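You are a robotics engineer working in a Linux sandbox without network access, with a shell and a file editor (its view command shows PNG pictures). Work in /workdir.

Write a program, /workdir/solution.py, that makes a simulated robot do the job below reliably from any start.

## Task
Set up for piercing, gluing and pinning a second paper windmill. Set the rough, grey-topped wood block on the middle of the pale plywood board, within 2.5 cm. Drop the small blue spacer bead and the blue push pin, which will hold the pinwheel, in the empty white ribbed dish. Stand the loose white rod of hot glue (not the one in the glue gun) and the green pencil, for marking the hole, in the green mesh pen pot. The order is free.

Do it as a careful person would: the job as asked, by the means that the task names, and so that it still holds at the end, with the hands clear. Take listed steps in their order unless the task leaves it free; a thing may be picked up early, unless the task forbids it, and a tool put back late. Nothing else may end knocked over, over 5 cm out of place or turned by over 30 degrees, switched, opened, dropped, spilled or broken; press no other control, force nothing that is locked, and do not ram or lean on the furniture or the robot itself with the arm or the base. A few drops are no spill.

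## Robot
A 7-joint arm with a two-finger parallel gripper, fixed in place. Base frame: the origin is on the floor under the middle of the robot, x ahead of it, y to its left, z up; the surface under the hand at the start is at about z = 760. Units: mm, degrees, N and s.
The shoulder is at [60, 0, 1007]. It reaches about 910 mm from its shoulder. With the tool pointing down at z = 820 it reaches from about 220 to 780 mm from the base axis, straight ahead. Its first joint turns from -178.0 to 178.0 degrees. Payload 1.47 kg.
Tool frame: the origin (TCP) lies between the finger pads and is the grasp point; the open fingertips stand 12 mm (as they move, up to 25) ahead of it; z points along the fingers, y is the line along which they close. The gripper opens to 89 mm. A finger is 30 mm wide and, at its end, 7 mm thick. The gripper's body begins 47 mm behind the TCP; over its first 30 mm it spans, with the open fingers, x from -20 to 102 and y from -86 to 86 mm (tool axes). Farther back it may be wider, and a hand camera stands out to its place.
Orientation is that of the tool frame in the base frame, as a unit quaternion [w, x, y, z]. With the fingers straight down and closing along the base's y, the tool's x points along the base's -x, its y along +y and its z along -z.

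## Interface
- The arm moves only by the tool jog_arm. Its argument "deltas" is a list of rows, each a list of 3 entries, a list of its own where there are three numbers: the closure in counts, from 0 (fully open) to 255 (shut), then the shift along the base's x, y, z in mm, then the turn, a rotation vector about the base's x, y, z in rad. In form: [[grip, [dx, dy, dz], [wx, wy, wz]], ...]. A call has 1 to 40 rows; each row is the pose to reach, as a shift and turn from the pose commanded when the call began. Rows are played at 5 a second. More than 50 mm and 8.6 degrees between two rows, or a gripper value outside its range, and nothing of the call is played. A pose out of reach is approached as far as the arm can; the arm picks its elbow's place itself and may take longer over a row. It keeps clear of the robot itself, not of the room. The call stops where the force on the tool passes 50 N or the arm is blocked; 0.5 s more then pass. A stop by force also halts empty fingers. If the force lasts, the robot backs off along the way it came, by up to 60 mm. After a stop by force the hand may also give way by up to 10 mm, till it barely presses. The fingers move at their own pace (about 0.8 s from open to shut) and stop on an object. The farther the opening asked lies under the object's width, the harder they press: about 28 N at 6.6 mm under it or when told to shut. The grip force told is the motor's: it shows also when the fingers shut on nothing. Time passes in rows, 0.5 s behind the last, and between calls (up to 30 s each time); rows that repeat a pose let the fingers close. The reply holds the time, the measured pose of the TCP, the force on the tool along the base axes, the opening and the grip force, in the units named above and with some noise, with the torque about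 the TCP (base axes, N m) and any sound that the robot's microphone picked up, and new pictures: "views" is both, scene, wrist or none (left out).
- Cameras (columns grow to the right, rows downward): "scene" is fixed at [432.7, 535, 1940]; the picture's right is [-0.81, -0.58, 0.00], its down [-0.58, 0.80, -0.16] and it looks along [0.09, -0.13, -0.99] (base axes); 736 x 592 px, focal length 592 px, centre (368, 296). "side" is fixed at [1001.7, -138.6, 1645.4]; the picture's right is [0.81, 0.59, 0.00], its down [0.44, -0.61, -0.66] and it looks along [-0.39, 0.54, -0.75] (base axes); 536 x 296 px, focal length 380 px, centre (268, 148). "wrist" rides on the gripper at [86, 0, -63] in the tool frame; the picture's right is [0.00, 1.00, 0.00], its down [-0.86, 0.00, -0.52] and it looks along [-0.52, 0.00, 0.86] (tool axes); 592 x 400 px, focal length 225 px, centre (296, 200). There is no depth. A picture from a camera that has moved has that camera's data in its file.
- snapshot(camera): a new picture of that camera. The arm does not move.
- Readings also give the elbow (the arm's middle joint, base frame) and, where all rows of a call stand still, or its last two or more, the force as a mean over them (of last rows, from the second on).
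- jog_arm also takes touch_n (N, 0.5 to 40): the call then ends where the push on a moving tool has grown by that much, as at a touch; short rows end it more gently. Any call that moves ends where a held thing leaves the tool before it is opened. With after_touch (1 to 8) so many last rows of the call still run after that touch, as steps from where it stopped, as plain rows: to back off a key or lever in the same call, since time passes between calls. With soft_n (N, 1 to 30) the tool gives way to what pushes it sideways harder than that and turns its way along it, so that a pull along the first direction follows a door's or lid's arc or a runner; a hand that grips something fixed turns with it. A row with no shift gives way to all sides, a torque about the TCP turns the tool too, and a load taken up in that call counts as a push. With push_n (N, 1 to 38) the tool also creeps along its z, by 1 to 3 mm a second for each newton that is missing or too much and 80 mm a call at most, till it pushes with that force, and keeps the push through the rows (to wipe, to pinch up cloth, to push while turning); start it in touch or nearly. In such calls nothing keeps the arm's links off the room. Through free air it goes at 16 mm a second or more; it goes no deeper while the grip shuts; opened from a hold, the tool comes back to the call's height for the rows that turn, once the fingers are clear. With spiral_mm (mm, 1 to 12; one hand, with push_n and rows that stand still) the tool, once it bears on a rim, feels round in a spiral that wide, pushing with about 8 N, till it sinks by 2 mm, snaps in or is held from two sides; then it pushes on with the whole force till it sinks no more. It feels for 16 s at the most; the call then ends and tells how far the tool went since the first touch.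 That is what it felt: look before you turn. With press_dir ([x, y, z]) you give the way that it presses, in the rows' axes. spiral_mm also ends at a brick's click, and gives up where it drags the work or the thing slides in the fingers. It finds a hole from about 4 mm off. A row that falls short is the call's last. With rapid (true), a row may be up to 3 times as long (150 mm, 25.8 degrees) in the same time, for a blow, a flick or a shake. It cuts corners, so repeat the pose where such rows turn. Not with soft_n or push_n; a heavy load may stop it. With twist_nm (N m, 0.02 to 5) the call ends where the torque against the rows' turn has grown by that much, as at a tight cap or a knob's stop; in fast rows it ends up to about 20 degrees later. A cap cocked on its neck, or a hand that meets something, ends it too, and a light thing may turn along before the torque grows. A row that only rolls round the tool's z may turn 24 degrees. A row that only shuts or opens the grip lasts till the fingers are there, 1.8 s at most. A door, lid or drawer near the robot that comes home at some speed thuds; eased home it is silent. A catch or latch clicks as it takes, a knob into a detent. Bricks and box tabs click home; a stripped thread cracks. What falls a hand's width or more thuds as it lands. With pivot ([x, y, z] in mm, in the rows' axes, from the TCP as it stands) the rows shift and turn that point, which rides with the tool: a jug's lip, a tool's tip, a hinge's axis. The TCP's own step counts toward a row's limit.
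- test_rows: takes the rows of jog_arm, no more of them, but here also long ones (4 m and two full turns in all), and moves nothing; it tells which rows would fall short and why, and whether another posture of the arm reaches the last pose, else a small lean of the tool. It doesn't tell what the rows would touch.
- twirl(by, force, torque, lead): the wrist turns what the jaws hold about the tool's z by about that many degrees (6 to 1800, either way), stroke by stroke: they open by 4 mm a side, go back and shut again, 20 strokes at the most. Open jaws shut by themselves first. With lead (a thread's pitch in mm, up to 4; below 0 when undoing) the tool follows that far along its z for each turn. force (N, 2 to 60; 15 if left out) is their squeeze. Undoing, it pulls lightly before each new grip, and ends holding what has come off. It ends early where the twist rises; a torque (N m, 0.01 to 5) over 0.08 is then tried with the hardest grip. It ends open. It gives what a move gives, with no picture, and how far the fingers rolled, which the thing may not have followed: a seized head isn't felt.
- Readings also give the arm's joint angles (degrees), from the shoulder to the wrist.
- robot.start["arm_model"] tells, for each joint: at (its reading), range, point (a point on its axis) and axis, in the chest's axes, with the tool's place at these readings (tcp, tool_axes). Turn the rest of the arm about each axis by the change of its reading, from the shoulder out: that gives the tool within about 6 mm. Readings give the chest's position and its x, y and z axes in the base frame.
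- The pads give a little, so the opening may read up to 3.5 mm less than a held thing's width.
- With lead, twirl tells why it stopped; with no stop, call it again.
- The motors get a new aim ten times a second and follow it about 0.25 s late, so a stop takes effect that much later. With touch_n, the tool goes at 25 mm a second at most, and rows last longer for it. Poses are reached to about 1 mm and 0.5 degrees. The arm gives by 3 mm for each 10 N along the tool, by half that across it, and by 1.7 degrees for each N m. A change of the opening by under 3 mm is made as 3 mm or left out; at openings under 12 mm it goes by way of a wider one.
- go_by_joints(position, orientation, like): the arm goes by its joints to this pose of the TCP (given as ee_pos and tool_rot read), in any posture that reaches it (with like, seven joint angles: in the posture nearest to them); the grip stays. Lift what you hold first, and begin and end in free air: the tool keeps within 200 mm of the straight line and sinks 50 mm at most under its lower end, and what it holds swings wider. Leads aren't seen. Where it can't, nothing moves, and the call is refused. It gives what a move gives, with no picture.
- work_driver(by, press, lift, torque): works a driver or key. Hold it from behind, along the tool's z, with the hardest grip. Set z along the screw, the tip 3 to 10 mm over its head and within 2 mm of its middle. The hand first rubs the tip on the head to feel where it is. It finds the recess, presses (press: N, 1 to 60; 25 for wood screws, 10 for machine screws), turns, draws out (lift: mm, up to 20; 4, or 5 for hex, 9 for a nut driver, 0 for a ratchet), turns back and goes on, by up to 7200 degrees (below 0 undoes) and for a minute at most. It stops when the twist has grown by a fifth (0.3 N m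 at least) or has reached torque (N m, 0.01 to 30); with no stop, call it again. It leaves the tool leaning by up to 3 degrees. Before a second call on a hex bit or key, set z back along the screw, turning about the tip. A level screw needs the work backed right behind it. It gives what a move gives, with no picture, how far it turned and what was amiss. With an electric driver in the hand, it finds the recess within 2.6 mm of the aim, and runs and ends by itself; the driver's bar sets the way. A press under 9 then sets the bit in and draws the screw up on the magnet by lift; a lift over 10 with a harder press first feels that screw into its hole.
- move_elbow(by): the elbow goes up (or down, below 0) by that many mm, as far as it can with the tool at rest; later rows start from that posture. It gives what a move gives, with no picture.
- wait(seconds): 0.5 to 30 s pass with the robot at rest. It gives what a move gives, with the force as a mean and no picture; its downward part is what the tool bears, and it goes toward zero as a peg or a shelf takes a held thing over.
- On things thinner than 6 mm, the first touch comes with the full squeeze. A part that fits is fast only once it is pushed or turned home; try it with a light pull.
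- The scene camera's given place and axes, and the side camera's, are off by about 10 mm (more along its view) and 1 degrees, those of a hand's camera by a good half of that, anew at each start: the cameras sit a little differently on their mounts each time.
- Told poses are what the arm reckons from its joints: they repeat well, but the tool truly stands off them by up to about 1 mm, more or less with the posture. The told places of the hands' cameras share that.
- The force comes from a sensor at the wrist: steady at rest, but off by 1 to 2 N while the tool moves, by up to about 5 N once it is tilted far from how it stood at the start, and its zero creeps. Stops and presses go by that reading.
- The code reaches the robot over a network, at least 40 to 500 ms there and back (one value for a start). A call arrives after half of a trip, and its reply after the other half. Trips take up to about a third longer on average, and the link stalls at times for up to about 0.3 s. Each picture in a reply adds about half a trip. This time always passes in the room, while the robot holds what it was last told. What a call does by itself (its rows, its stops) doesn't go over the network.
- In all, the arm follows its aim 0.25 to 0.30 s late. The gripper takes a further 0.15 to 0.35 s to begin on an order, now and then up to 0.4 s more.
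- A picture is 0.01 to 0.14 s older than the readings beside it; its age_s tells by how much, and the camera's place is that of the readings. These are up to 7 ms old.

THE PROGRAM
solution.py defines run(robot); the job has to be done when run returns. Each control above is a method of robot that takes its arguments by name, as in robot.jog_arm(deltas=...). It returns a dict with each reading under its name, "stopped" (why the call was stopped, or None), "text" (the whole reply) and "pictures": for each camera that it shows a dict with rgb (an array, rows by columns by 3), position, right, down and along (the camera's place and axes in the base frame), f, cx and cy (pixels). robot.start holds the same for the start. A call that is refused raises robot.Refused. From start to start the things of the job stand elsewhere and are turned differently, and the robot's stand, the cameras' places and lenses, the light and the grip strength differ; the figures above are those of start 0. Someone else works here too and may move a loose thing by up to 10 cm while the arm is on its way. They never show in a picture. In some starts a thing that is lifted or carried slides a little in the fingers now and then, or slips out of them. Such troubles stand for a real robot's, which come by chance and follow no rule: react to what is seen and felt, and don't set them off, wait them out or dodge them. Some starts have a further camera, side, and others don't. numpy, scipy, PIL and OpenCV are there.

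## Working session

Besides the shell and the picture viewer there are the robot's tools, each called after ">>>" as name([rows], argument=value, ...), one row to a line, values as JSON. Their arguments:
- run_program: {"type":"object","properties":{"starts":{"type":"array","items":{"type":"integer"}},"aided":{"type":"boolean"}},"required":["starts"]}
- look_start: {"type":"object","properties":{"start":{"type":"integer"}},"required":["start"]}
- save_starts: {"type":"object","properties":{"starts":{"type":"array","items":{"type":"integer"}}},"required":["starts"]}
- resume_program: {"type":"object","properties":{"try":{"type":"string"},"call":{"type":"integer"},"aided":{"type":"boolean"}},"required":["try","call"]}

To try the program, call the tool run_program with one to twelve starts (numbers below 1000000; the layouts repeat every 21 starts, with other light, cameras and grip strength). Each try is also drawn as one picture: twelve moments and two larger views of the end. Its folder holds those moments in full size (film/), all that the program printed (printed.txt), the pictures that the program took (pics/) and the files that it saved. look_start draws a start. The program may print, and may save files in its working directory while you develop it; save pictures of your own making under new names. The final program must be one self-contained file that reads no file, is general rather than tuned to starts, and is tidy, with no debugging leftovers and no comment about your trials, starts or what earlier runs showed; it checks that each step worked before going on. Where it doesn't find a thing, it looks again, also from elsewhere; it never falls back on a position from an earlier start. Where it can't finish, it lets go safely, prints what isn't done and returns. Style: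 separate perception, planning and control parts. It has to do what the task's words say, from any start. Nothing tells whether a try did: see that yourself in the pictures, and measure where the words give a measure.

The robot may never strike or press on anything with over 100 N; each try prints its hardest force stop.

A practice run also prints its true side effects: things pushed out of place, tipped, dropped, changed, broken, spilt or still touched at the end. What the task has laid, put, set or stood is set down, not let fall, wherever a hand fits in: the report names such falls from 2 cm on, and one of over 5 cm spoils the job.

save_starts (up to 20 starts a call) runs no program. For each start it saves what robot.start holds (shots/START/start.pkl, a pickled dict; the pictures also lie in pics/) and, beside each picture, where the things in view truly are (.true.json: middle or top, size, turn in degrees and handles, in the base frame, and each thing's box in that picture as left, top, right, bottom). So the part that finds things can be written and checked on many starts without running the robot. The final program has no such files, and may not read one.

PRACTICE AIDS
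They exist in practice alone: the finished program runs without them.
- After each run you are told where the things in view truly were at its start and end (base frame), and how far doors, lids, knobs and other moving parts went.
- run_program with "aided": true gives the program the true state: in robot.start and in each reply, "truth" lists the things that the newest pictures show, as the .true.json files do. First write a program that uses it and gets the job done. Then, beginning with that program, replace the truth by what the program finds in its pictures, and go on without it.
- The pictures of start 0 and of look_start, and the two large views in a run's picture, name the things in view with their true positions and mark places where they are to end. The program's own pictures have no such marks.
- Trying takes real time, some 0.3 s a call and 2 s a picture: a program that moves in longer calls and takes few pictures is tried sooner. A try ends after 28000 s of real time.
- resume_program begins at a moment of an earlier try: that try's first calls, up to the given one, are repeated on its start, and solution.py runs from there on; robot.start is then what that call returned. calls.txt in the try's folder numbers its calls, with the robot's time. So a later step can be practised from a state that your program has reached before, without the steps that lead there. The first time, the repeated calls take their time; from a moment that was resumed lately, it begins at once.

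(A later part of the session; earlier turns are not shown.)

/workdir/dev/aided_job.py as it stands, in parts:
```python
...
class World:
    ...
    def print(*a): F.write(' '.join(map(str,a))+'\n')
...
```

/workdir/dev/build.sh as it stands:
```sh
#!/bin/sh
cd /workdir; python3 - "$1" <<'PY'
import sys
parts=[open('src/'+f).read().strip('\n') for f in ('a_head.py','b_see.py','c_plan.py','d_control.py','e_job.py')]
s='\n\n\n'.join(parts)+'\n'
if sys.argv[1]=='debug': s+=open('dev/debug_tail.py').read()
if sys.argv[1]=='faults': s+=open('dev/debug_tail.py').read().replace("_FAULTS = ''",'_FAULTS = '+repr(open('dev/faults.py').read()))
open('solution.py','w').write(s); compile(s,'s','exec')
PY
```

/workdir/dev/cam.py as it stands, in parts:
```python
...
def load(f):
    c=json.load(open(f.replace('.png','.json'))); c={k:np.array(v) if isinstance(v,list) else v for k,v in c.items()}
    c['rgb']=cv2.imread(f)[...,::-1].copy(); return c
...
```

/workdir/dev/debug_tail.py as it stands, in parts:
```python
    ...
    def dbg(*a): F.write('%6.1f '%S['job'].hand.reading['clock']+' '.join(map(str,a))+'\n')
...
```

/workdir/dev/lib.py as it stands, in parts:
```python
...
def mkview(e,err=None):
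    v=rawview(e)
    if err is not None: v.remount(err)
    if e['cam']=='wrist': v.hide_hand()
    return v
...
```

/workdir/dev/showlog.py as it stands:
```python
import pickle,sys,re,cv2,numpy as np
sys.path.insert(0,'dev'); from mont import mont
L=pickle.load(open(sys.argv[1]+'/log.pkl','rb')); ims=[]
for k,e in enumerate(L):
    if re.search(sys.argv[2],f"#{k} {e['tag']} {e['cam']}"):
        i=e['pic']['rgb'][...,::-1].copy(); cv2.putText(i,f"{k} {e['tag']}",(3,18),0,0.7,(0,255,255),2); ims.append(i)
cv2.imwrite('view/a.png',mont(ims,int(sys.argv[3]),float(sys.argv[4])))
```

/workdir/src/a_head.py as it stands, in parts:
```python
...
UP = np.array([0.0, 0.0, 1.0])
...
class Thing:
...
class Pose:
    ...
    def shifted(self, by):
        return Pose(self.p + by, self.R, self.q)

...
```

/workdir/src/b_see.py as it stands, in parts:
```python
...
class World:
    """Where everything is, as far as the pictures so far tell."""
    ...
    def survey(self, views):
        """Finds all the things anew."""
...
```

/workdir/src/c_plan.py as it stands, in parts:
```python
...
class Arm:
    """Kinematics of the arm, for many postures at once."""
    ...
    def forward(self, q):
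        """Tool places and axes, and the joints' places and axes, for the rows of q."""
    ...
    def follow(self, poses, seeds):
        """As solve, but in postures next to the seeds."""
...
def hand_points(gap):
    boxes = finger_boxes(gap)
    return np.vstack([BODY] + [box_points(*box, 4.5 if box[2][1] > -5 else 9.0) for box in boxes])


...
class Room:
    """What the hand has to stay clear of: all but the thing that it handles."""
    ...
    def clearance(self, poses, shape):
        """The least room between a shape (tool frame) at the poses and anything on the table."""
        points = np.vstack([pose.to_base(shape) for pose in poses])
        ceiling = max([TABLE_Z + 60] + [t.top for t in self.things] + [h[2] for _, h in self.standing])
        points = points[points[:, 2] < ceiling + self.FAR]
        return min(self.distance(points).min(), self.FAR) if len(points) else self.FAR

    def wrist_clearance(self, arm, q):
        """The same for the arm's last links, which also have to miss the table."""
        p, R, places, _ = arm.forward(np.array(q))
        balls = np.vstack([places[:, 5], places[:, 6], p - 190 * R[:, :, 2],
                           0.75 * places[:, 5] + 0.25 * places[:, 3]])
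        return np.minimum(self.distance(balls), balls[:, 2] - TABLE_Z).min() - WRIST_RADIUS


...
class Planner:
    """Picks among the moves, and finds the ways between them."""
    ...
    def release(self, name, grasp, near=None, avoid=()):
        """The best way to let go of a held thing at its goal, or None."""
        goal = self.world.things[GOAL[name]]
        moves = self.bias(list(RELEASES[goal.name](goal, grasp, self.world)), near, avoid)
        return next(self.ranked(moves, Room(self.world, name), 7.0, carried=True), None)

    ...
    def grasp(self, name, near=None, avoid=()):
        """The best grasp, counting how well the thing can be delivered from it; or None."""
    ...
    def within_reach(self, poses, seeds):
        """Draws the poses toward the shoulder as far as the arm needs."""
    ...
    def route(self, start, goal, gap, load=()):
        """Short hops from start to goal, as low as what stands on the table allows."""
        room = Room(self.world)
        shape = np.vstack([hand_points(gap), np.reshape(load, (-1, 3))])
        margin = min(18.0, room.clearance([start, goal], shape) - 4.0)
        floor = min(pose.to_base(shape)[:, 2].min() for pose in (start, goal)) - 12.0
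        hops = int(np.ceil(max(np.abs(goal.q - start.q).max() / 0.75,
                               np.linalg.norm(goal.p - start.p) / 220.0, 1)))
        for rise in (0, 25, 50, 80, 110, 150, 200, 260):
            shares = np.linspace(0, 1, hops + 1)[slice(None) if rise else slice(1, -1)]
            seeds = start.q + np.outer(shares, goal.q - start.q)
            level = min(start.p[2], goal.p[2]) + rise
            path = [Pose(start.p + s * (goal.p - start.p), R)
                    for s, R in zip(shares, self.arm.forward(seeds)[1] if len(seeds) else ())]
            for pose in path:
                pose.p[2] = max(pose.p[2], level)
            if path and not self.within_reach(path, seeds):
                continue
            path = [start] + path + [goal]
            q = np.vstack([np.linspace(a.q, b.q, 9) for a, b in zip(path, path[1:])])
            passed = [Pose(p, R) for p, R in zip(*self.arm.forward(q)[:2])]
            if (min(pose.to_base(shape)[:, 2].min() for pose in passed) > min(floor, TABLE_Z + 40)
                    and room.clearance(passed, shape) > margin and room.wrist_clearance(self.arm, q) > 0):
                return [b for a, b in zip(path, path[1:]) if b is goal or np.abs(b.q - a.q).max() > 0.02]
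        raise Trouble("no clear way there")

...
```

```bash
cd /workdir; sed -n '/FAULT rod/,$p' runs/013_start31/dbg.txt | grep -v -E "STOP stopped in row" | cut -c1-170; for s in 30 33; do echo == $s; sed -n '/FAULT rod/,/inspect/p' runs/013_start$s/dbg.txt | grep -v -E "STOP stopped in row|refresh" | cut -c1-170; done; python3 dev/showlog.py runs/013_start31 'rod|pencil' 5 0.45
```

```text
 256.6 FAULT rod beside 40
 274.9 PRINT rod: (fault) laid beside the pot
 284.1   MOVED rod [452.0, 495.0, 763.0] [676.0, 75.0, 763.0] tilt 90
 289.8 survey#30 3 pot:0.65/1.0/6 dish:0.99/1.0/3 block:0.87/1.0/5 rod:1.00/0.9/5 pencil:0.73/1.0/3 board:1.00/0.8/2 5s
 289.8 GRASP rod [660.8, 123.0, 788.3] az -76 tilt 45 gap 26.0 cost 3.1 4.2s
 307.1   refresh#31 rod:1.00/1.0/1
 307.1   hover rod [664.0, 121.0, 788.3] az -76 tilt 45 gap 26.0 cost 3.1
 312.1   refresh#32 rod:0.92/1.0/2
 320.9   picked gap 6.8 z 789.5
 320.9 PRINT rod: no clear way there
 343.0   MOVED rod [676.0, 75.0, 763.0] [625.0, 124.0, 763.0] tilt 90
 348.5 survey#35 3 pot:0.64/1.0/5 dish:0.99/1.0/3 block:0.87/1.0/4 rod:0.99/1.0/4 pencil:0.74/1.0/4 board:1.00/0.8/2 5s
 348.5 GRASP rod [615.9, 169.5, 788.9] az -76 tilt 38 gap 26.0 cost 3.6 5.0s
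 366.7   refresh#36 rod:1.00/1.0/1
 366.7   hover rod [613.8, 167.0, 788.9] az -76 tilt 38 gap 26.0 cost 3.6
 371.8   refresh#37 rod:0.94/1.0/2
 380.5   picked gap 6.8 z 790.3
 386.6   inhand rod [2.0, 0.0, 1.2] tilt 20 gap 6.8
 386.6   refresh#38 pot:0.58/0.8/2
 386.6   hover pot [741.4, 37.6, 860.6] az -100 tilt 32 gap 15.0 cost 2.2
 397.2   lowered True [0.1, 0.0, 3.3] [-0.5, 0.2, 0.8] gap 6.8
 407.0   refresh#39 pot:0.82/1.0/0
 407.0 inspect#39 pot ['bead', 'block', 'pin', 'rod']  [('rod', [-0.4, -1.1, -0.8], 28, 25)] 
 407.0 GRASP pencil [564.4, 83.1, 789.1] az 110 tilt 30 gap 26.0 cost 2.9 2.6s
 417.0   refresh#40 pencil:0.97/1.0/4
 417.0   hover pencil [564.3, 82.0, 789.1] az 110 tilt 30 gap 26.0 cost 2.9
 422.0   refresh#41 pencil:0.75/1.0/4
 430.4   picked gap 7.6 z 790.2
 430.4 FAULT pencil drop 0.7
 444.2 PRINT pencil: (fault) dropped
 452.9   MOVED rod [746.0, 49.0, 811.0] [740.0, 39.0, 803.0] tilt 42
 452.9   MOVED pencil [549.0, 118.0, 764.0] [755.0, 51.0, 837.0] tilt 106
 459.0 survey#44 3 pot:0.62/1.0/5 dish:0.98/1.0/3 block:0.87/1.0/3 board:1.00/0.8/2 4s
 471.6 survey#47 6 pot:0.63/1.0/1 dish:0.94/1.0/2 block:0.87/1.0/4 board:1.00/0.8/2 7s
 486.1 survey#50 9 pot:0.63/1.0/1 dish:0.95/1.0/2 block:0.87/1.0/4 board:1.00/0.8/2 10s
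 501.6   refresh#51 pot:0.77/1.0/0
 501.6 inspect#51 pot ['bead', 'block', 'pencil', 'pin', 'rod']  [('rod', [-1.1, 0.6, 0.9], 41, 42), ('pencil', [-1.0, 9.3, 6.0], 26, 106)] 
 505.4   refresh#52 dish:0.80/1.0/3
 505.4 inspect#52 dish ['bead', 'block', 'pencil', 'pin', 'rod'] [(189, 2.4)]  
 508.9   refresh#53 block:0.92/1.0/2
 508.9   refresh#53 board:1.00/0.8/2
 508.9 inspect#53 board ['bead', 'block', 'pencil', 'pin', 'rod']   [1.0, 3.0, 27.0]
 514.1   refresh#54 pot:0.77/1.0/0
 514.1 inspect#54 pot ['bead', 'block', 'pencil', 'pin', 'rod']  [('rod', [-0.9, 0.9, 0.9], 41, 42), ('pencil', [-0.8, 9.6, 6.0], 26, 106)] 
 514.1 PRINT Done: block on the board, bead and pin in the dish, rod and pencil in the pot.
== 30
 266.0 FAULT rod beside 42
 284.9 PRINT rod: (fault) laid beside the pot
 296.7   MOVED rod [488.0, 531.0, 763.0] [614.0, 315.0, 763.0] tilt 90
 304.6 survey#27 3 pot:0.66/1.0/2 dish:0.98/1.0/3 block:0.77/1.0/5 board:0.82/0.7/6 rod:0.99/0.9/2 pencil:0.85/1.0/7 5s
 304.6 GRASP rod [575.2, 339.4, 788.3] az -34 tilt 45 gap 26.0 cost 3.3 3.7s
 322.9   hover rod [575.4, 341.0, 788.3] az -35 tilt 45 gap 26.0 cost 3.3
 340.5   picked gap 6.8 z 788.3
 355.1   inhand rod [-3.3, 0.4, -2.1] tilt 20 gap 6.8
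 355.1   hover pot [683.4, 333.0, 863.7] az 140 tilt 25 gap 15.0 cost 1.1
 368.9   lowered True [-0.4, -0.2, -1.8] [0.0, -0.2, 0.7] gap 6.8
 382.2 inspect#31 pot ['bead', 'block', 'pin', 'rod']  [('rod', [-0.9, -1.2, 0.8], 24, 24)] 
== 33
 258.7 FAULT rod beside 40
 278.7 PRINT rod: (fault) laid beside the pot
 287.9   MOVED rod [417.0, 460.0, 763.0] [695.0, -15.0, 763.0] tilt 90
 294.2 survey#40 4 pot:0.63/1.0/1 dish:0.99/1.0/2 block:0.81/1.0/1 board:0.53/0.5/1 pencil:0.91/1.0/6 7s
 311.5 survey#44 8 pot:0.67/1.0/1 dish:0.98/1.0/1 block:0.77/1.0/1 board:0.53/0.5/1 rod:1.00/1.0/2 pencil:0.93/1.0/7 13s
 311.5 GRASP rod [692.6, -60.4, 788.3] az 85 tilt 45 gap 26.0 cost 3.0 4.4s
 336.3   hover rod [691.1, -62.0, 788.3] az 85 tilt 45 gap 26.0 cost 3.0
 348.9   picked gap 6.7 z 788.7
 354.2   inhand rod [0.7, -0.1, 0.9] tilt 20 gap 6.7
 354.2   hover pot [643.9, 34.3, 863.7] az 60 tilt 25 gap 15.0 cost 0.9
 364.7   lowered True [0.1, -0.2, 2.0] [-0.2, 0.0, 0.1] gap 6.7
 373.9 inspect#48 pot ['bead', 'block', 'pin', 'rod']  [('rod', [1.2, 2.1, -0.8], 28, 26)] 
```

View /workdir/view/a.png

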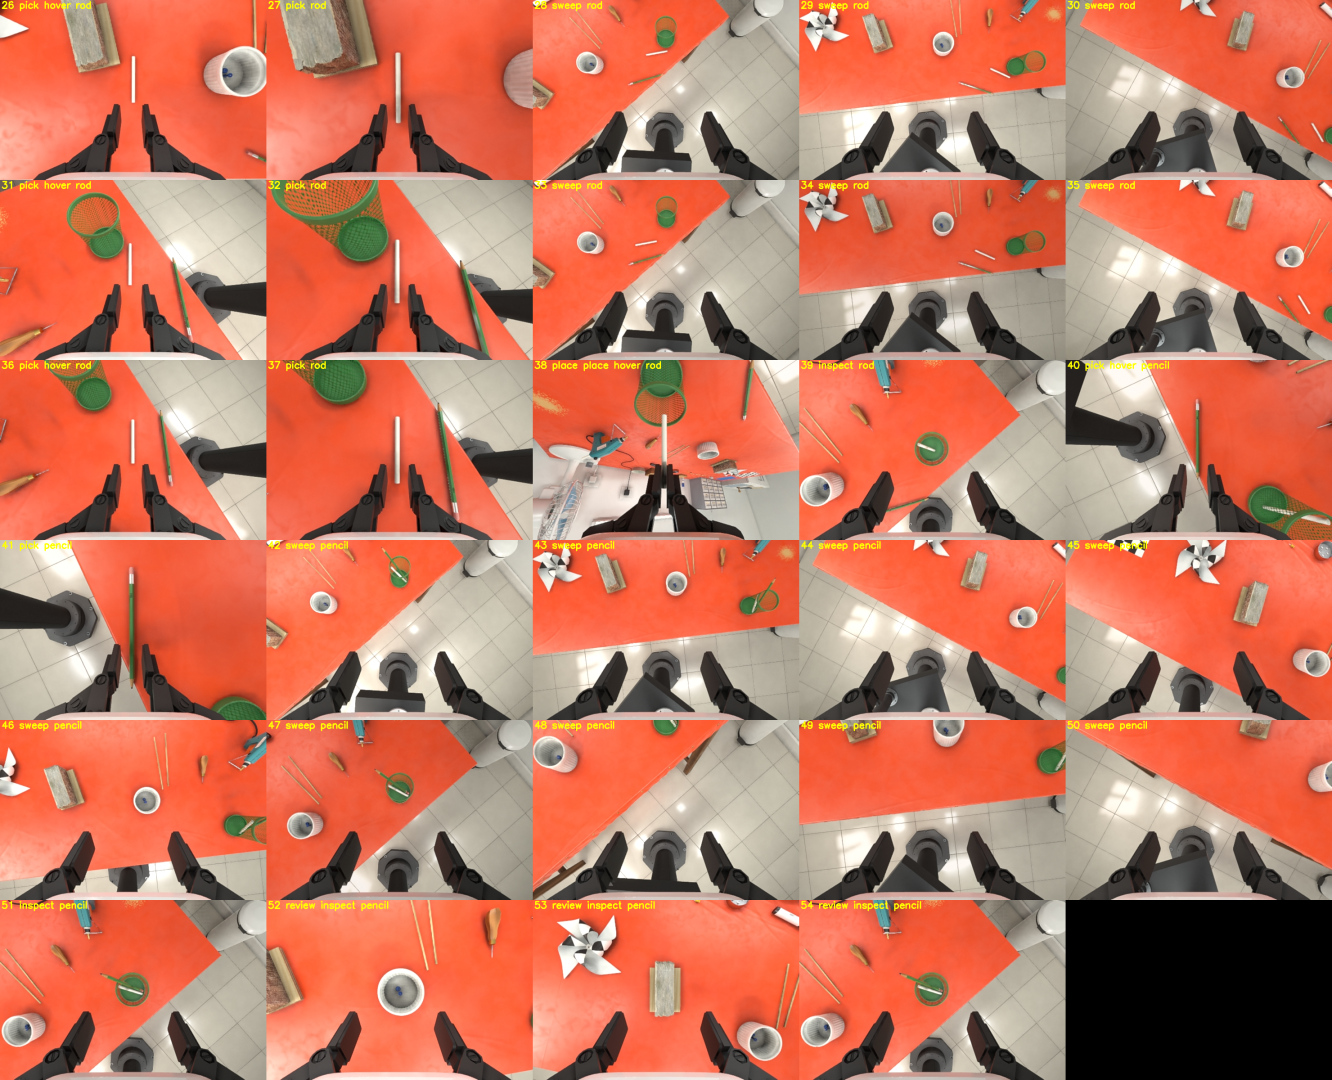

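```bash
cd /workdir; cat > dev/case4.py <<'E'
import sys; sys.path.insert(0,'dev')
from lib import *
L=pickle.load(open('runs/013_start31/log.pkl','rb'))
arm=Arm(pickle.load(open('shots/31/start.pkl','rb')))
W=pickle.loads(L[32]['world'])
views=[mkview(L[k],L[k]['mount']) for k in (28,29,30)]
w=World(arm.shoulder,None); w.done={'bead','pin','block'}
w.things={n:Thing(**d) for n,d in W['things'].items()}; w.survey(views); w.things={n:Thing(**d) for n,d in W['things'].items()}
P=Planner(arm,w); g=P.grasp('rod'); print(g.pose.p,g.cost,np.degrees(g.pose.q).round(),L[32]['reading']['joint angles'])
del w.things['rod']; m=P.release('rod',g); start=g.pose.shifted(UP*25); arm.follow([start],[np.radians(L[32]['reading']['joint angles'])]); goal=m.hover
print(np.degrees(start.q).round(),np.degrees(goal.q).round(),start.p,goal.p)
room=Room(w); shape=np.vstack([hand_points(6.8),g.load])
margin=min(18,room.clearance([start,goal],shape)-4); print('margin',margin)
hops = int(np.ceil(max(np.abs(goal.q - start.q).max() / 0.75,np.linalg.norm(goal.p - start.p) / 220.0, 1)))
for rise in (0,25,50,80,110,150,200,260):
    shares = np.linspace(0, 1, hops + 1)[slice(None) if rise else slice(1, -1)]
    seeds = start.q + np.outer(shares, goal.q - start.q); level=min(start.p[2], goal.p[2]) + rise
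    path = [Pose(start.p + s * (goal.p - start.p), R) for s, R in zip(shares, arm.forward(seeds)[1] if len(seeds) else ())]
    for pose in path: pose.p[2] = max(pose.p[2], level)
    ok=P.within_reach(path,seeds) if path else True
    path=[start]+path+[goal]
    print(rise,ok,[round(room.clearance([Pose(p,R) for p,R in zip(*arm.forward(np.linspace(a.q,b.q,9))[:2])],shape)) for a,b in zip(path,path[1:])],[round(room.wrist_clearance(arm,np.linspace(a.q,b.q,9))) for a,b in zip(path,path[1:])])
E
python3 dev/case4.py; grep -h "GRASP rod" runs/013*/dbg.txt
```

```text
[663.98035578 121.04689642 788.25199367] 3.1409652234859293 [ 25.  49.   0.  81. -48.  69. 127.] [28.5, 47.9, -3.2, 81.2, -44.7, 70.0, 125.4]
[ 26.  46.  -1.  82. -47.  71. 126.] [-5. 43. -0. 56. 26. 79. 90.] [663.98035578 121.04689642 813.25199367] [740.92451327  39.53749539 979.67201745]
margin 10.65888392280526
0 True [5, -1] [60, 60]
25 True [15, 6, -1, 36] [60, 60, 60, 60]
50 True [14, 7, -1, 36] [60, 60, 60, 60]
80 True [13, 7, -1, 36] [60, 60, 60, 60]
110 True [12, 10, -1, 36] [60, 60, 60, 60]
150 True [10, 37, 11, 36] [60, 60, 60, 60]
200 True [7, 60, 50, 36] [60, 60, 60, 60]
260 True [1, 60, 60, 36] [60, 60, 60, 60]
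 240.2 GRASP rod [459.9, 499.2, 789.1] az 45 tilt 30 gap 26.0 cost 4.4 2.5s
 304.6 GRASP rod [575.2, 339.4, 788.3] az -34 tilt 45 gap 26.0 cost 3.3 3.7s
 235.8 GRASP rod [425.0, 472.2, 789.1] az 45 tilt 30 gap 26.0 cost 4.6 3.3s
 289.8 GRASP rod [660.8, 123.0, 788.3] az -76 tilt 45 gap 26.0 cost 3.1 4.2s
 348.5 GRASP rod [615.9, 169.5, 788.9] az -76 tilt 38 gap 26.0 cost 3.6 5.0s
 307.1 GRASP rod [454.1, 502.8, 789.1] az 45 tilt 30 gap 26.0 cost 4.3 3.1s
 238.7 GRASP rod [389.4, 432.1, 789.1] az 45 tilt 30 gap 26.0 cost 4.7 3.8s
 311.5 GRASP rod [692.6, -60.4, 788.3] az 85 tilt 45 gap 26.0 cost 3.0 4.4s
 193.8 GRASP rod [390.1, 435.5, 789.1] az 45 tilt 30 gap 26.0 cost 4.5 5.2s
 242.8 GRASP rod [473.1, 441.4, 788.3] az -11 tilt 45 gap 26.0 cost 2.9 10.1s
 198.1 GRASP rod [389.2, 435.7, 789.1] az 45 tilt 30 gap 26.0 cost 4.6 4.9s
```

```bash
cd /workdir; python3 - <<'E'
p='src/c_plan.py'; s=open(p).read()
s=s.replace("        margin = min(18.0, room.clearance([start, goal], shape) - 4.0)","        wanted = min(18.0, room.clearance([start, goal], shape) - 4.0)")
s=s.replace("        for rise in (0, 25, 50, 80, 110, 150, 200, 260):","        for margin, rise in product((wanted, min(wanted, wanted / 2)), (0, 25, 50, 80, 110, 150, 200, 260)):")
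open(p,'w').write(s)
E
cat > dev/brief.sh <<'E'
#!/bin/sh
# one line per try: troubles, weakest scores, rod lean
for d in /workdir/runs/$1_start*; do python3 - $d <<'P'
import sys,re
t=open(sys.argv[1]+'/dbg.txt').read()
low={}
for l in t.splitlines():
    if 'survey' in l or 'refresh' in l:
        for n,s in re.findall(r'(\w+):(\d\.\d\d)/',l):
            k=n+('S' if 'survey' in l else ''); low[k]=min(low.get(k,9),float(s))
lim=dict(potS=.5,dishS=.7,blockS=.6,boardS=.7,rodS=.8,pencilS=.65,beadS=.18,pinS=.18,pot=.4,dish=.55,block=.5,board=.7,rod=.75,pencil=.6,bead=.2,pin=.2)
rods=re.findall(r"\('rod', \S+ \S+ \S+, \d+, (\d+)\)",t)
print(sys.argv[1].split('/')[-1],'rod',rods[:1]+rods[-1:],{k:v for k,v in low.items() if v<lim[k]},'surveys',t.count('survey#'),'lowF',t.count('lowered False'),
  [re.sub(r'\s+',' ',l[7:])[:75] for l in t.splitlines() if 'MOVED' in l and ' rod ' not in l or ('STOP' in l and 'changed by' not in l)],'maxcost',max(map(float,re.findall(r'cost (\d+\.\d)',t))))
P
done
E
chmod +x dev/brief.sh; dev/build.sh debug
```

```text
(no output)
```

>>> run_program(starts=[36,37,38,39,40,41,42,43,44,45,46,47], aided=true)

```text
start 36: the program ran to its end; ended at 242 s after 166 calls; force stops 0; side effects: none; picture: runs/014_start36/film.png
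truly, at the start (base frame, mm): rough wood block middle [53.0, 573.0, 782.0], turned -45.0 degrees; plywood base board middle [286.0, 341.0, 764.0], turned 102.0 degrees; spacer bead middle [388.0, 267.0, 763.0], turned -37.0 degrees; paint dish middle [614.0, 351.0, 783.0], turned 117.0 degrees; push pin middle [430.0, 261.0, 764.0], turned -45.0 degrees; hot glue refill middle [452.0, 424.0, 763.0], turned -45.0 degrees; pen pot middle [645.0, 61.0, 809.0], turned 85.0 degrees; wooden windmill stand middle [947.0, 637.0, 782.0], turned -45.0 degrees; pencil middle [509.0, 297.0, 764.0], turned 114.0 degrees
truly, at the end (base frame, mm): rough wood block middle [281.0, 341.0, 791.0], turned -78.0 degrees; plywood base board middle [286.0, 341.0, 764.0], turned 102.0 degrees; spacer bead middle [622.0, 350.0, 771.0], turned -24.0 degrees; paint dish middle [614.0, 351.0, 783.0], turned 117.0 degrees; push pin middle [613.0, 362.0, 772.0], turned 115.0 degrees; hot glue refill middle [643.0, 65.0, 806.0], turned -163.0 degrees; pen pot middle [645.0, 61.0, 809.0], turned 85.0 degrees; wooden windmill stand middle [947.0, 637.0, 782.0], turned -45.0 degrees; pencil middle [634.0, 72.0, 836.0], turned 126.0 degrees; bradawl middle [827.0, 195.0, 769.0], turned 133.0 degrees; bamboo stick middle [746.0, 343.0, 762.0], turned 48.0 degrees; bamboo stick middle [776.0, 327.0, 762.0], turned 42.0 degrees; hot glue gun middle [968.0, 114.0, 810.0], turned -173.0 degrees; glue gun trigger middle [975.0, 115.0, 799.0], slid to -0.0 (shut 0.0, open 12.0)
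truly, parts that move: glue gun trigger slides from 0 (shut) to 12 (open) mm: -0 at the start, -0 to -0 on the way, -0 at the end
Done: block on the board, bead and pin in the dish, rod and pencil in the pot.

start 37: the program ran to its end; ended at 294 s after 192 calls; force stops 0; side effects: none; picture: runs/014_start37/film.png
truly, at the start (base frame, mm): rough wood block middle [52.0, 649.0, 782.0], turned -45.0 degrees; plywood base board middle [291.0, 615.0, 764.0], turned -179.0 degrees; spacer bead middle [253.0, 451.0, 763.0], turned 65.0 degrees; paint dish middle [693.0, 180.0, 783.0], turned -68.0 degrees; hot glue refill middle [452.0, 495.0, 763.0], turned -45.0 degrees; pen pot middle [761.0, 47.0, 809.0], turned -127.0 degrees; wooden windmill stand middle [937.0, 717.0, 782.0], turned -60.0 degrees; pencil middle [363.0, 349.0, 764.0], turned -114.0 degrees
truly, at the end (base frame, mm): rough wood block middle [288.0, 619.0, 791.0], turned 0.0 degrees; plywood base board middle [291.0, 615.0, 764.0], turned -179.0 degrees; spacer bead middle [698.0, 188.0, 771.0], turned 46.0 degrees; paint dish middle [693.0, 180.0, 783.0], turned -68.0 degrees; push pin middle [697.0, 171.0, 772.0], turned 94.0 degrees; hot glue refill middle [762.0, 59.0, 811.0], turned 158.0 degrees; pen pot middle [761.0, 47.0, 809.0], turned -127.0 degrees; wooden windmill stand middle [937.0, 717.0, 782.0], turned -60.0 degrees; pencil middle [757.0, 64.0, 837.0], turned 81.0 degrees; hot glue gun middle [968.0, 185.0, 810.0], turned -173.0 degrees; bradawl middle [827.0, 266.0, 769.0], turned 133.0 degrees; glue gun trigger middle [975.0, 186.0, 799.0], slid to -0.0 (shut 0.0, open 12.0); bamboo stick middle [776.0, 398.0, 762.0], turned 42.0 degrees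; bamboo stick middle [746.0, 414.0, 762.0], turned 48.0 degrees
truly, parts that move: glue gun trigger slides from 0 (shut) to 12 (open) mm: -0 at the start, -0 to -0 on the way, -0 at the end; chequered pinwheel hub turns from 0 (shut) to 360 (open) degrees: 0 at the start, 0 to 0 on the way, 0 at the end; glue gun switch slides from 0 (shut) to 8 (open) mm: 0 at the start, 0 to 0 on the way, 0 at the end
block: the block is not where it was
Done: block on the board, bead and pin in the dish, rod and pencil in the pot.

start 38: the program ran to its end; ended at 256 s after 162 calls; force stops 0; side effects: none; picture: runs/014_start38/film.png
truly, at the start (base frame, mm): rough wood block middle [375.0, 547.0, 782.0], turned -45.0 degrees; plywood base board middle [226.0, 660.0, 764.0], turned 175.0 degrees; paint dish middle [607.0, 111.0, 783.0], turned -61.0 degrees; push pin middle [430.0, 331.0, 764.0], turned -45.0 degrees; hot glue refill middle [453.0, 495.0, 763.0], turned -45.0 degrees; pen pot middle [721.0, 40.0, 809.0], turned -68.0 degrees; wooden windmill stand middle [948.0, 707.0, 782.0], turned -45.0 degrees; pencil middle [588.0, 393.0, 764.0], turned 94.0 degrees
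truly, at the end (base frame, mm): rough wood block middle [230.0, 657.0, 791.0], turned -5.0 degrees; plywood base board middle [226.0, 661.0, 764.0], turned 175.0 degrees; spacer bead middle [609.0, 119.0, 771.0], turned 103.0 degrees; paint dish middle [607.0, 111.0, 783.0], turned -61.0 degrees; push pin middle [607.0, 109.0, 773.0], turned -36.0 degrees; hot glue refill middle [723.0, 29.0, 811.0], turned 1.0 degrees; pen pot middle [721.0, 40.0, 809.0], turned -68.0 degrees; wooden windmill stand middle [948.0, 707.0, 782.0], turned -45.0 degrees; pencil middle [716.0, 24.0, 835.0], turned 97.0 degrees; bradawl middle [827.0, 265.0, 769.0], turned 133.0 degrees; hot glue gun middle [968.0, 185.0, 810.0], turned -173.0 degrees; glue gun trigger middle [975.0, 185.0, 799.0], slid to -0.0 (shut 0.0, open 12.0); bamboo stick middle [776.0, 397.0, 762.0], turned 42.0 degrees; bamboo stick middle [746.0, 414.0, 762.0], turned 48.0 degrees
truly, parts that move: chequered pinwheel hub turns from 0 (shut) to 360 (open) degrees: 0 at the start, 0 to 0 on the way, 0 at the end; glue gun trigger slides from 0 (shut) to 12 (open) mm: -0 at the start, -0 to -0 on the way, -0 at the end
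Done: block on the board, bead and pin in the dish, rod and pencil in the pot.

start 39: the program ran to its end; ended at 239 s after 160 calls; force stops 0; side effects: none; picture: runs/014_start39/film.png
truly, at the start (base frame, mm): rough wood block middle [150.0, 735.0, 782.0], turned -45.0 degrees; plywood base board middle [258.0, 503.0, 764.0], turned 64.0 degrees; paint dish middle [516.0, 194.0, 783.0], turned -60.0 degrees; hot glue refill middle [417.0, 530.0, 763.0], turned -45.0 degrees; pen pot middle [704.0, 137.0, 809.0], turned 177.0 degrees; wooden windmill stand middle [912.0, 743.0, 782.0], turned -45.0 degrees; pencil middle [520.0, 540.0, 764.0], turned -162.0 degrees
truly, at the end (base frame, mm): rough wood block middle [257.0, 503.0, 791.0], turned -116.0 degrees; plywood base board middle [258.0, 503.0, 764.0], turned 64.0 degrees; spacer bead middle [524.0, 198.0, 771.0], turned -50.0 degrees; paint dish middle [516.0, 194.0, 783.0], turned -60.0 degrees; push pin middle [514.0, 201.0, 773.0], turned -140.0 degrees; hot glue refill middle [702.0, 148.0, 811.0], turned -177.0 degrees; pen pot middle [703.0, 137.0, 809.0], turned 176.0 degrees; wooden windmill stand middle [912.0, 743.0, 782.0], turned -45.0 degrees; pencil middle [714.0, 149.0, 836.0], turned 55.0 degrees; bradawl middle [791.0, 301.0, 769.0], turned 133.0 degrees; glue gun switch middle [958.0, 223.0, 862.0], slid to 0.0 (shut 0.0, open 8.0); hot glue gun middle [933.0, 220.0, 810.0], turned -173.0 degrees; glue gun trigger middle [939.0, 221.0, 799.0], slid to -0.0 (shut 0.0, open 12.0); bamboo stick middle [741.0, 433.0, 762.0], turned 42.0 degrees; bamboo stick middle [710.0, 449.0, 762.0], turned 48.0 degrees
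truly, parts that move: glue gun trigger slides from 0 (shut) to 12 (open) mm: -0 at the start, -0 to -0 on the way, -0 at the end; glue gun switch slides from 0 (shut) to 8 (open) mm: 0 at the start, 0 to 0 on the way, 0 at the end; chequered pinwheel hub turns from 0 (shut) to 360 (open) degrees: 0 at the start, 0 to 0 on the way, 0 at the end
Done: block on the board, bead and pin in the dish, rod and pencil in the pot.

start 40: the program ran to its end; ended at 318 s after 159 calls; force stops 0; side effects: none; picture: runs/014_start40/film.png
truly, at the start (base frame, mm): rough wood block middle [254.0, 491.0, 782.0], turned -45.0 degrees; plywood base board middle [578.0, 408.0, 764.0], turned 138.0 degrees; spacer bead middle [445.0, 581.0, 763.0], turned -92.0 degrees; paint dish middle [498.0, 263.0, 783.0], turned 168.0 degrees; push pin middle [466.0, 367.0, 764.0], turned -45.0 degrees; hot glue refill middle [488.0, 531.0, 763.0], turned -45.0 degrees; pen pot middle [790.0, 58.0, 809.0], turned -145.0 degrees; wooden windmill stand middle [983.0, 743.0, 782.0], turned -45.0 degrees; pencil middle [720.0, 298.0, 764.0], turned -144.0 degrees
truly, at the end (base frame, mm): rough wood block middle [581.0, 410.0, 791.0], turned -42.0 degrees; plywood base board middle [578.0, 407.0, 764.0], turned 138.0 degrees; paint dish middle [498.0, 263.0, 783.0], turned 168.0 degrees; hot glue refill middle [797.0, 49.0, 810.0], turned 24.0 degrees; pen pot middle [790.0, 58.0, 809.0], turned -145.0 degrees; wooden windmill stand middle [983.0, 743.0, 782.0], turned -45.0 degrees; pencil middle [795.0, 73.0, 836.0], turned 57.0 degrees; hot glue gun middle [1004.0, 220.0, 810.0], turned -173.0 degrees; bradawl middle [862.0, 301.0, 769.0], turned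 133.0 degrees; glue gun trigger middle [1010.0, 221.0, 799.0], slid to -0.0 (shut 0.0, open 12.0); bamboo stick middle [812.0, 433.0, 762.0], turned 42.0 degrees
truly, parts that move: glue gun trigger slides from 0 (shut) to 12 (open) mm: -0 at the start, -0 to -0 on the way, -0 at the end; glue gun switch slides from 0 (shut) to 8 (open) mm: 0 at the start, 0 to 0 on the way, 0 at the end
Done: block on the board, bead and pin in the dish, rod and pencil in the pot.

start 41: the program ran to its end; ended at 320 s after 187 calls; force stops 0; side effects: none; picture: runs/014_start41/film.png
truly, at the start (base frame, mm): rough wood block middle [182.0, 406.0, 782.0], turned -45.0 degrees; plywood base board middle [296.0, 479.0, 764.0], turned 46.0 degrees; spacer bead middle [500.0, 138.0, 763.0], turned 80.0 degrees; paint dish middle [463.0, 247.0, 783.0], turned 137.0 degrees; push pin middle [395.0, 296.0, 764.0], turned -45.0 degrees; hot glue refill middle [417.0, 460.0, 763.0], turned -45.0 degrees; pen pot middle [698.0, 152.0, 809.0], turned 113.0 degrees; wooden windmill stand middle [912.0, 672.0, 782.0], turned -45.0 degrees; pencil middle [556.0, 296.0, 764.0], turned 142.0 degrees
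truly, at the end (base frame, mm): rough wood block middle [297.0, 480.0, 791.0], turned -136.0 degrees; plywood base board middle [301.0, 482.0, 764.0], turned 44.0 degrees; spacer bead middle [472.0, 250.0, 771.0], turned 95.0 degrees; paint dish middle [463.0, 247.0, 783.0], turned 137.0 degrees; push pin middle [461.0, 258.0, 772.0], turned -49.0 degrees; hot glue refill middle [696.0, 156.0, 807.0], turned -177.0 degrees; pen pot middle [698.0, 152.0, 809.0], turned 113.0 degrees; wooden windmill stand middle [912.0, 672.0, 782.0], turned -45.0 degrees; pencil middle [696.0, 167.0, 835.0], turned -81.0 degrees; bradawl middle [791.0, 230.0, 769.0], turned 133.0 degrees; bamboo stick middle [741.0, 362.0, 762.0], turned 42.0 degrees; glue gun switch middle [958.0, 153.0, 862.0], slid to 0.0 (shut 0.0, open 8.0); bamboo stick middle [710.0, 379.0, 762.0], turned 48.0 degrees; hot glue gun middle [933.0, 150.0, 810.0], turned -173.0 degrees; glue gun trigger middle [940.0, 150.0, 799.0], slid to -0.0 (shut 0.0, open 12.0)
truly, parts that move: glue gun trigger slides from 0 (shut) to 12 (open) mm: -0 at the start, -0 to -0 on the way, -0 at the end; chequered pinwheel hub turns from 0 (shut) to 360 (open) degrees: 0 at the start, 0 to 0 on the way, 0 at the end; glue gun switch slides from 0 (shut) to 8 (open) mm: 0 at the start, 0 to 0 on the way, 0 at the end
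block: it slipped out of the fingers
Done: block on the board, bead and pin in the dish, rod and pencil in the pot.

start 42: the program ran to its end; ended at 258 s after 162 calls; force stops 0; side effects: none; picture: runs/014_start42/film.png
truly, at the start (base frame, mm): rough wood block middle [252.0, 466.0, 782.0], turned -45.0 degrees; plywood base board middle [417.0, 625.0, 764.0], turned -87.0 degrees; spacer bead middle [343.0, 492.0, 763.0], turned -55.0 degrees; paint dish middle [565.0, 472.0, 783.0], turned -87.0 degrees; hot glue refill middle [452.0, 495.0, 763.0], turned -45.0 degrees; pen pot middle [612.0, 130.0, 809.0], turned -156.0 degrees; wooden windmill stand middle [947.0, 707.0, 782.0], turned -45.0 degrees; pencil middle [670.0, 200.0, 764.0], turned 141.0 degrees
truly, at the end (base frame, mm): rough wood block middle [416.0, 622.0, 791.0], turned -87.0 degrees; plywood base board middle [417.0, 625.0, 764.0], turned -87.0 degrees; paint dish middle [565.0, 472.0, 783.0], turned -87.0 degrees; push pin middle [580.0, 494.0, 772.0], turned 120.0 degrees; hot glue refill middle [611.0, 119.0, 810.0], turned -16.0 degrees; pen pot middle [612.0, 130.0, 809.0], turned -156.0 degrees; wooden windmill stand middle [947.0, 707.0, 782.0], turned -45.0 degrees; pencil middle [602.0, 117.0, 836.0], turned -122.0 degrees; bradawl middle [827.0, 266.0, 769.0], turned 133.0 degrees; bamboo stick middle [746.0, 414.0, 762.0], turned 48.0 degrees; bamboo stick middle [776.0, 398.0, 762.0], turned 42.0 degrees; hot glue gun middle [968.0, 185.0, 810.0], turned -173.0 degrees
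truly, parts that move: chequered pinwheel hub turns from 0 (shut) to 360 (open) degrees: 0 at the start, 0 to 0 on the way, 0 at the end; glue gun trigger slides from 0 (shut) to 12 (open) mm: -0 at the start, -0 to -0 on the way, -0 at the end
Done: block on the board, bead and pin in the dish, rod and pencil in the pot.

start 43: the program ran to its end; ended at 471 s after 260 calls; force stops 0; side effects: none; picture: runs/014_start43/film.png
truly, at the start (base frame, mm): rough wood block middle [178.0, 664.0, 782.0], turned -45.0 degrees; plywood base board middle [404.0, 609.0, 764.0], turned -27.0 degrees; spacer bead middle [374.0, 489.0, 763.0], turned -57.0 degrees; paint dish middle [585.0, 429.0, 783.0], turned 178.0 degrees; hot glue refill middle [452.0, 495.0, 763.0], turned -45.0 degrees; pen pot middle [735.0, 99.0, 809.0], turned -69.0 degrees; wooden windmill stand middle [947.0, 707.0, 782.0], turned -45.0 degrees; pencil middle [644.0, 195.0, 764.0], turned 57.0 degrees
truly, at the end (base frame, mm): rough wood block middle [399.0, 612.0, 791.0], turned -28.0 degrees; plywood base board middle [404.0, 609.0, 764.0], turned -27.0 degrees; spacer bead middle [592.0, 435.0, 771.0], turned -82.0 degrees; paint dish middle [585.0, 429.0, 783.0], turned 178.0 degrees; push pin middle [585.0, 430.0, 774.0], turned -62.0 degrees; hot glue refill middle [740.0, 110.0, 812.0], turned 163.0 degrees; pen pot middle [738.0, 95.0, 809.0], turned -67.0 degrees; wooden windmill stand middle [947.0, 707.0, 782.0], turned -45.0 degrees; pencil middle [763.0, 79.0, 848.0], turned 165.0 degrees; bradawl middle [827.0, 266.0, 769.0], turned 133.0 degrees; hot glue gun middle [968.0, 185.0, 810.0], turned -173.0 degrees; glue gun trigger middle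 [975.0, 186.0, 799.0], slid to -0.0 (shut 0.0, open 12.0); bamboo stick middle [776.0, 398.0, 762.0], turned 42.0 degrees; bamboo stick middle [746.0, 414.0, 762.0], turned 48.0 degrees
truly, parts that move: chequered pinwheel hub turns from 0 (shut) to 360 (open) degrees: 0 at the start, 0 to 0 on the way, 0 at the end; glue gun trigger slides from 0 (shut) to 12 (open) mm: -0 at the start, -0 to -0 on the way, -0 at the end; glue gun switch slides from 0 (shut) to 8 (open) mm: 0 at the start, 0 to 0 on the way, 0 at the end
pencil: it slipped out of the fingers
pencil: it slipped out of the fingers
pencil: it is not seen at its place (pot)
Done: block on the board, bead and pin in the dish, rod and pencil in the pot.

start 44: the program ran to its end; ended at 262 s after 164 calls; force stops 0; side effects: none; picture: runs/014_start44/film.png
truly, at the start (base frame, mm): rough wood block middle [140.0, 675.0, 782.0], turned -45.0 degrees; plywood base board middle [499.0, 648.0, 764.0], turned -166.0 degrees; paint dish middle [585.0, 301.0, 783.0], turned 41.0 degrees; hot glue refill middle [523.0, 495.0, 763.0], turned -45.0 degrees; pen pot middle [759.0, 64.0, 809.0], turned 12.0 degrees; wooden windmill stand middle [1026.0, 719.0, 782.0], turned 41.0 degrees; pencil middle [596.0, 478.0, 764.0], turned 61.0 degrees
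truly, at the end (base frame, mm): rough wood block middle [500.0, 653.0, 791.0], turned -122.0 degrees; plywood base board middle [499.0, 648.0, 764.0], turned -166.0 degrees; spacer bead middle [577.0, 295.0, 771.0], turned 47.0 degrees; paint dish middle [585.0, 301.0, 783.0], turned 41.0 degrees; push pin middle [598.0, 305.0, 773.0], turned -74.0 degrees; hot glue refill middle [763.0, 75.0, 810.0], turned 159.0 degrees; pen pot middle [759.0, 64.0, 809.0], turned 12.0 degrees; wooden windmill stand middle [1026.0, 719.0, 782.0], turned 41.0 degrees; pencil middle [756.0, 80.0, 836.0], turned -106.0 degrees; bradawl middle [897.0, 266.0, 769.0], turned 133.0 degrees; hot glue gun middle [1039.0, 185.0, 810.0], turned -173.0 degrees; bamboo stick middle [847.0, 398.0, 762.0], turned 42.0 degrees; bamboo stick middle [817.0, 414.0, 762.0], turned 48.0 degrees
truly, parts that move: chequered pinwheel hub turns from 0 (shut) to 360 (open) degrees: 0 at the start, 0 to 0 on the way, 0 at the end; glue gun switch slides from 0 (shut) to 8 (open) mm: 0 at the start, 0 to 0 on the way, 0 at the end; glue gun trigger slides from 0 (shut) to 12 (open) mm: -0 at the start, -0 to -0 on the way, -0 at the end
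Done: block on the board, bead and pin in the dish, rod and pencil in the pot.

start 45: the program ran to its end; ended at 246 s after 165 calls; force stops 0; side effects: none; picture: runs/014_start45/film.png
truly, at the start (base frame, mm): rough wood block middle [213.0, 765.0, 782.0], turned -45.0 degrees; plywood base board middle [339.0, 606.0, 764.0], turned -125.0 degrees; paint dish middle [498.0, 296.0, 783.0], turned -33.0 degrees; push pin middle [395.0, 367.0, 764.0], turned -45.0 degrees; hot glue refill middle [417.0, 530.0, 763.0], turned -45.0 degrees; pen pot middle [595.0, 170.0, 809.0], turned -6.0 degrees; wooden windmill stand middle [912.0, 742.0, 782.0], turned -45.0 degrees; pencil middle [303.0, 396.0, 764.0], turned 14.0 degrees
truly, at the end (base frame, mm): rough wood block middle [339.0, 603.0, 791.0], turned -125.0 degrees; plywood base board middle [339.0, 606.0, 764.0], turned -125.0 degrees; spacer bead middle [503.0, 301.0, 771.0], turned 9.0 degrees; paint dish middle [498.0, 296.0, 783.0], turned -33.0 degrees; push pin middle [495.0, 295.0, 774.0], turned -53.0 degrees; hot glue refill middle [585.0, 177.0, 811.0], turned -139.0 degrees; pen pot middle [595.0, 170.0, 809.0], turned -6.0 degrees; wooden windmill stand middle [912.0, 742.0, 782.0], turned -45.0 degrees; pencil middle [587.0, 184.0, 835.0], turned -43.0 degrees; bradawl middle [791.0, 301.0, 769.0], turned 133.0 degrees; bamboo stick middle [711.0, 449.0, 762.0], turned 48.0 degrees; bamboo stick middle [741.0, 433.0, 762.0], turned 42.0 degrees; hot glue gun middle [933.0, 220.0, 810.0], turned -173.0 degrees; glue gun trigger middle [940.0, 221.0, 799.0], slid to -0.0 (shut 0.0, open 12.0)
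truly, parts that move: glue gun trigger slides from 0 (shut) to 12 (open) mm: -0 at the start, -0 to -0 on the way, -0 at the end; chequered pinwheel hub turns from 0 (shut) to 360 (open) degrees: 0 at the start, 0 to 0 on the way, 0 at the end
Done: block on the board, bead and pin in the dish, rod and pencil in the pot.

start 46: the program ran to its end; ended at 355 s after 207 calls; force stops 0; side effects: none; picture: runs/014_start46/film.png
truly, at the start (base frame, mm): rough wood block middle [10.0, 674.0, 782.0], turned -45.0 degrees; plywood base board middle [233.0, 624.0, 764.0], turned -135.0 degrees; spacer bead middle [571.0, 305.0, 763.0], turned -83.0 degrees; paint dish middle [627.0, 233.0, 783.0], turned 111.0 degrees; push pin middle [395.0, 296.0, 764.0], turned -45.0 degrees; hot glue refill middle [417.0, 460.0, 763.0], turned -45.0 degrees; pen pot middle [723.0, 98.0, 809.0], turned 156.0 degrees; wooden windmill stand middle [912.0, 672.0, 782.0], turned -45.0 degrees; pencil middle [503.0, 388.0, 764.0], turned 107.0 degrees
truly, at the end (base frame, mm): rough wood block middle [230.0, 624.0, 791.0], turned -135.0 degrees; plywood base board middle [233.0, 624.0, 764.0], turned -135.0 degrees; spacer bead middle [619.0, 160.0, 771.0], turned -74.0 degrees; paint dish middle [613.0, 153.0, 783.0], turned 108.0 degrees; push pin middle [615.0, 152.0, 774.0], turned -57.0 degrees; hot glue refill middle [723.0, 109.0, 811.0], turned 163.0 degrees; pen pot middle [723.0, 98.0, 809.0], turned 156.0 degrees; wooden windmill stand middle [912.0, 672.0, 782.0], turned -45.0 degrees; pencil middle [715.0, 116.0, 836.0], turned -105.0 degrees; bradawl middle [791.0, 230.0, 769.0], turned 133.0 degrees; hot glue gun middle [933.0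, 150.0, 810.0], turned -173.0 degrees; glue gun trigger middle [940.0, 150.0, 799.0], slid to -0.0 (shut 0.0, open 12.0); bamboo stick middle [741.0, 362.0, 762.0], turned 42.0 degrees; bamboo stick middle [710.0, 379.0, 762.0], turned 48.0 degrees
truly, parts that move: glue gun trigger slides from 0 (shut) to 12 (open) mm: -0 at the start, -0 to -0 on the way, -0 at the end; chequered pinwheel hub turns from 0 (shut) to 360 (open) degrees: 0 at the start, 0 to 0 on the way, 0 at the end; glue gun switch slides from 0 (shut) to 8 (open) mm: 0 at the start, 0 to 0 on the way, 0 at the end
bead: the dish is not where it was
Done: block on the board, bead and pin in the dish, rod and pencil in the pot.

start 47: the program ran to its end; ended at 329 s after 187 calls; force stops 0; side effects: none; picture: runs/014_start47/film.png
truly, at the start (base frame, mm): rough wood block middle [157.0, 552.0, 782.0], turned -45.0 degrees; plywood base board middle [273.0, 438.0, 764.0], turned -58.0 degrees; spacer bead middle [376.0, 525.0, 763.0], turned 100.0 degrees; paint dish middle [495.0, 211.0, 783.0], turned 124.0 degrees; push pin middle [466.0, 296.0, 764.0], turned -45.0 degrees; hot glue refill middle [488.0, 460.0, 763.0], turned -45.0 degrees; pen pot middle [716.0, 141.0, 809.0], turned 61.0 degrees; wooden windmill stand middle [983.0, 672.0, 782.0], turned -45.0 degrees; pencil middle [723.0, 480.0, 764.0], turned -157.0 degrees
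truly, at the end (base frame, mm): rough wood block middle [279.0, 437.0, 791.0], turned -58.0 degrees; plywood base board middle [274.0, 438.0, 764.0], turned -58.0 degrees; spacer bead middle [501.0, 216.0, 771.0], turned 92.0 degrees; paint dish middle [495.0, 211.0, 783.0], turned 124.0 degrees; push pin middle [497.0, 209.0, 774.0], turned -31.0 degrees; hot glue refill middle [723.0, 132.0, 810.0], turned 23.0 degrees; pen pot middle [716.0, 141.0, 809.0], turned 61.0 degrees; wooden windmill stand middle [983.0, 672.0, 782.0], turned -45.0 degrees; pencil middle [721.0, 125.0, 836.0], turned -55.0 degrees; bradawl middle [862.0, 230.0, 769.0], turned 133.0 degrees; bamboo stick middle [812.0, 362.0, 762.0], turned 42.0 degrees; bamboo stick middle [781.0, 379.0, 762.0], turned 48.0 degrees; hot glue gun middle [1004.0, 150.0, 810.0], turned -173.0 degrees; glue gun trigger middle [1010.0, 151.0, 799.0], slid to -0.0 (shut 0.0, open 12.0)
truly, parts that move: chequered pinwheel hub turns from 0 (shut) to 360 (open) degrees: 0 at the start, 0 to 0 on the way, 0 at the end; glue gun trigger slides from 0 (shut) to 12 (open) mm: -0 at the start, -0 to -0 on the way, -0 at the end; glue gun switch slides from 0 (shut) to 8 (open) mm: 0 at the start, 0 to 0 on the way, 0 at the end
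pencil: the pencil is not where it was
Done: block on the board, bead and pin in the dish, rod and pencil in the pot.
```

```bash
cd /workdir; dev/brief.sh 014
```

```text
014_start36 rod ['26', '37'] {'pinS': 0.16} surveys 1 lowF 0 [] maxcost 4.5
014_start37 rod ['25', '25'] {} surveys 2 lowF 0 [' MOVED block [52.0, 649.0, 782.0] [130.0, 669.0, 782.0] tilt 0'] maxcost 4.7
014_start38 rod ['25', '25'] {} surveys 1 lowF 0 [] maxcost 4.6
014_start39 rod ['25', '25'] {'pinS': 0.16, 'dish': 0.52} surveys 1 lowF 0 [] maxcost 4.6
014_start40 rod ['27', '27'] {} surveys 1 lowF 0 [] maxcost 4.5
014_start41 rod ['24', '35'] {} surveys 2 lowF 0 [' MOVED bead [469.0, 251.0, 771.0] [472.0, 250.0, 771.0] tilt 0', ' STOP the held thing left the tool; the commanded pose is now the measured ', ' MOVED block [182.0, 406.0, 782.0] [210.0, 427.0, 782.0] tilt 0', ' MOVED board [296.0, 479.0, 764.0] [301.0, 482.0, 764.0] tilt 0'] maxcost 4.8
014_start42 rod ['26', '26'] {} surveys 1 lowF 0 [] maxcost 4.5
014_start43 rod ['22', '22'] {'boardS': 0.54, 'rodS': 0.79} surveys 6 lowF 0 [' STOP the held thing left the tool; the commanded pose is now the measured ', ' MOVED pencil [644.0, 195.0, 764.0] [572.0, 95.0, 763.0] tilt 51', ' STOP the held thing left the tool; the commanded pose is now the measured ', ' MOVED pencil [572.0, 95.0, 763.0] [567.0, 104.0, 763.0] tilt 69', ' MOVED pot [735.0, 99.0, 809.0] [738.0, 95.0, 809.0] tilt 0'] maxcost 4.7
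014_start44 rod ['26', '26'] {} surveys 1 lowF 0 [] maxcost 4.3
014_start45 rod ['25', '25'] {} surveys 1 lowF 0 [] maxcost 6.0
014_start46 rod ['26', '26'] {} surveys 2 lowF 0 [' MOVED dish [627.0, 233.0, 783.0] [613.0, 153.0, 783.0] tilt 0', ' MOVED bead [633.0, 231.0, 822.0] [571.0, 315.0, 763.0] tilt 0'] maxcost 4.8
014_start47 rod ['26', '26'] {} surveys 2 lowF 0 [' MOVED pencil [723.0, 480.0, 764.0] [777.0, 445.0, 764.0] tilt 54'] maxcost 4.4
```

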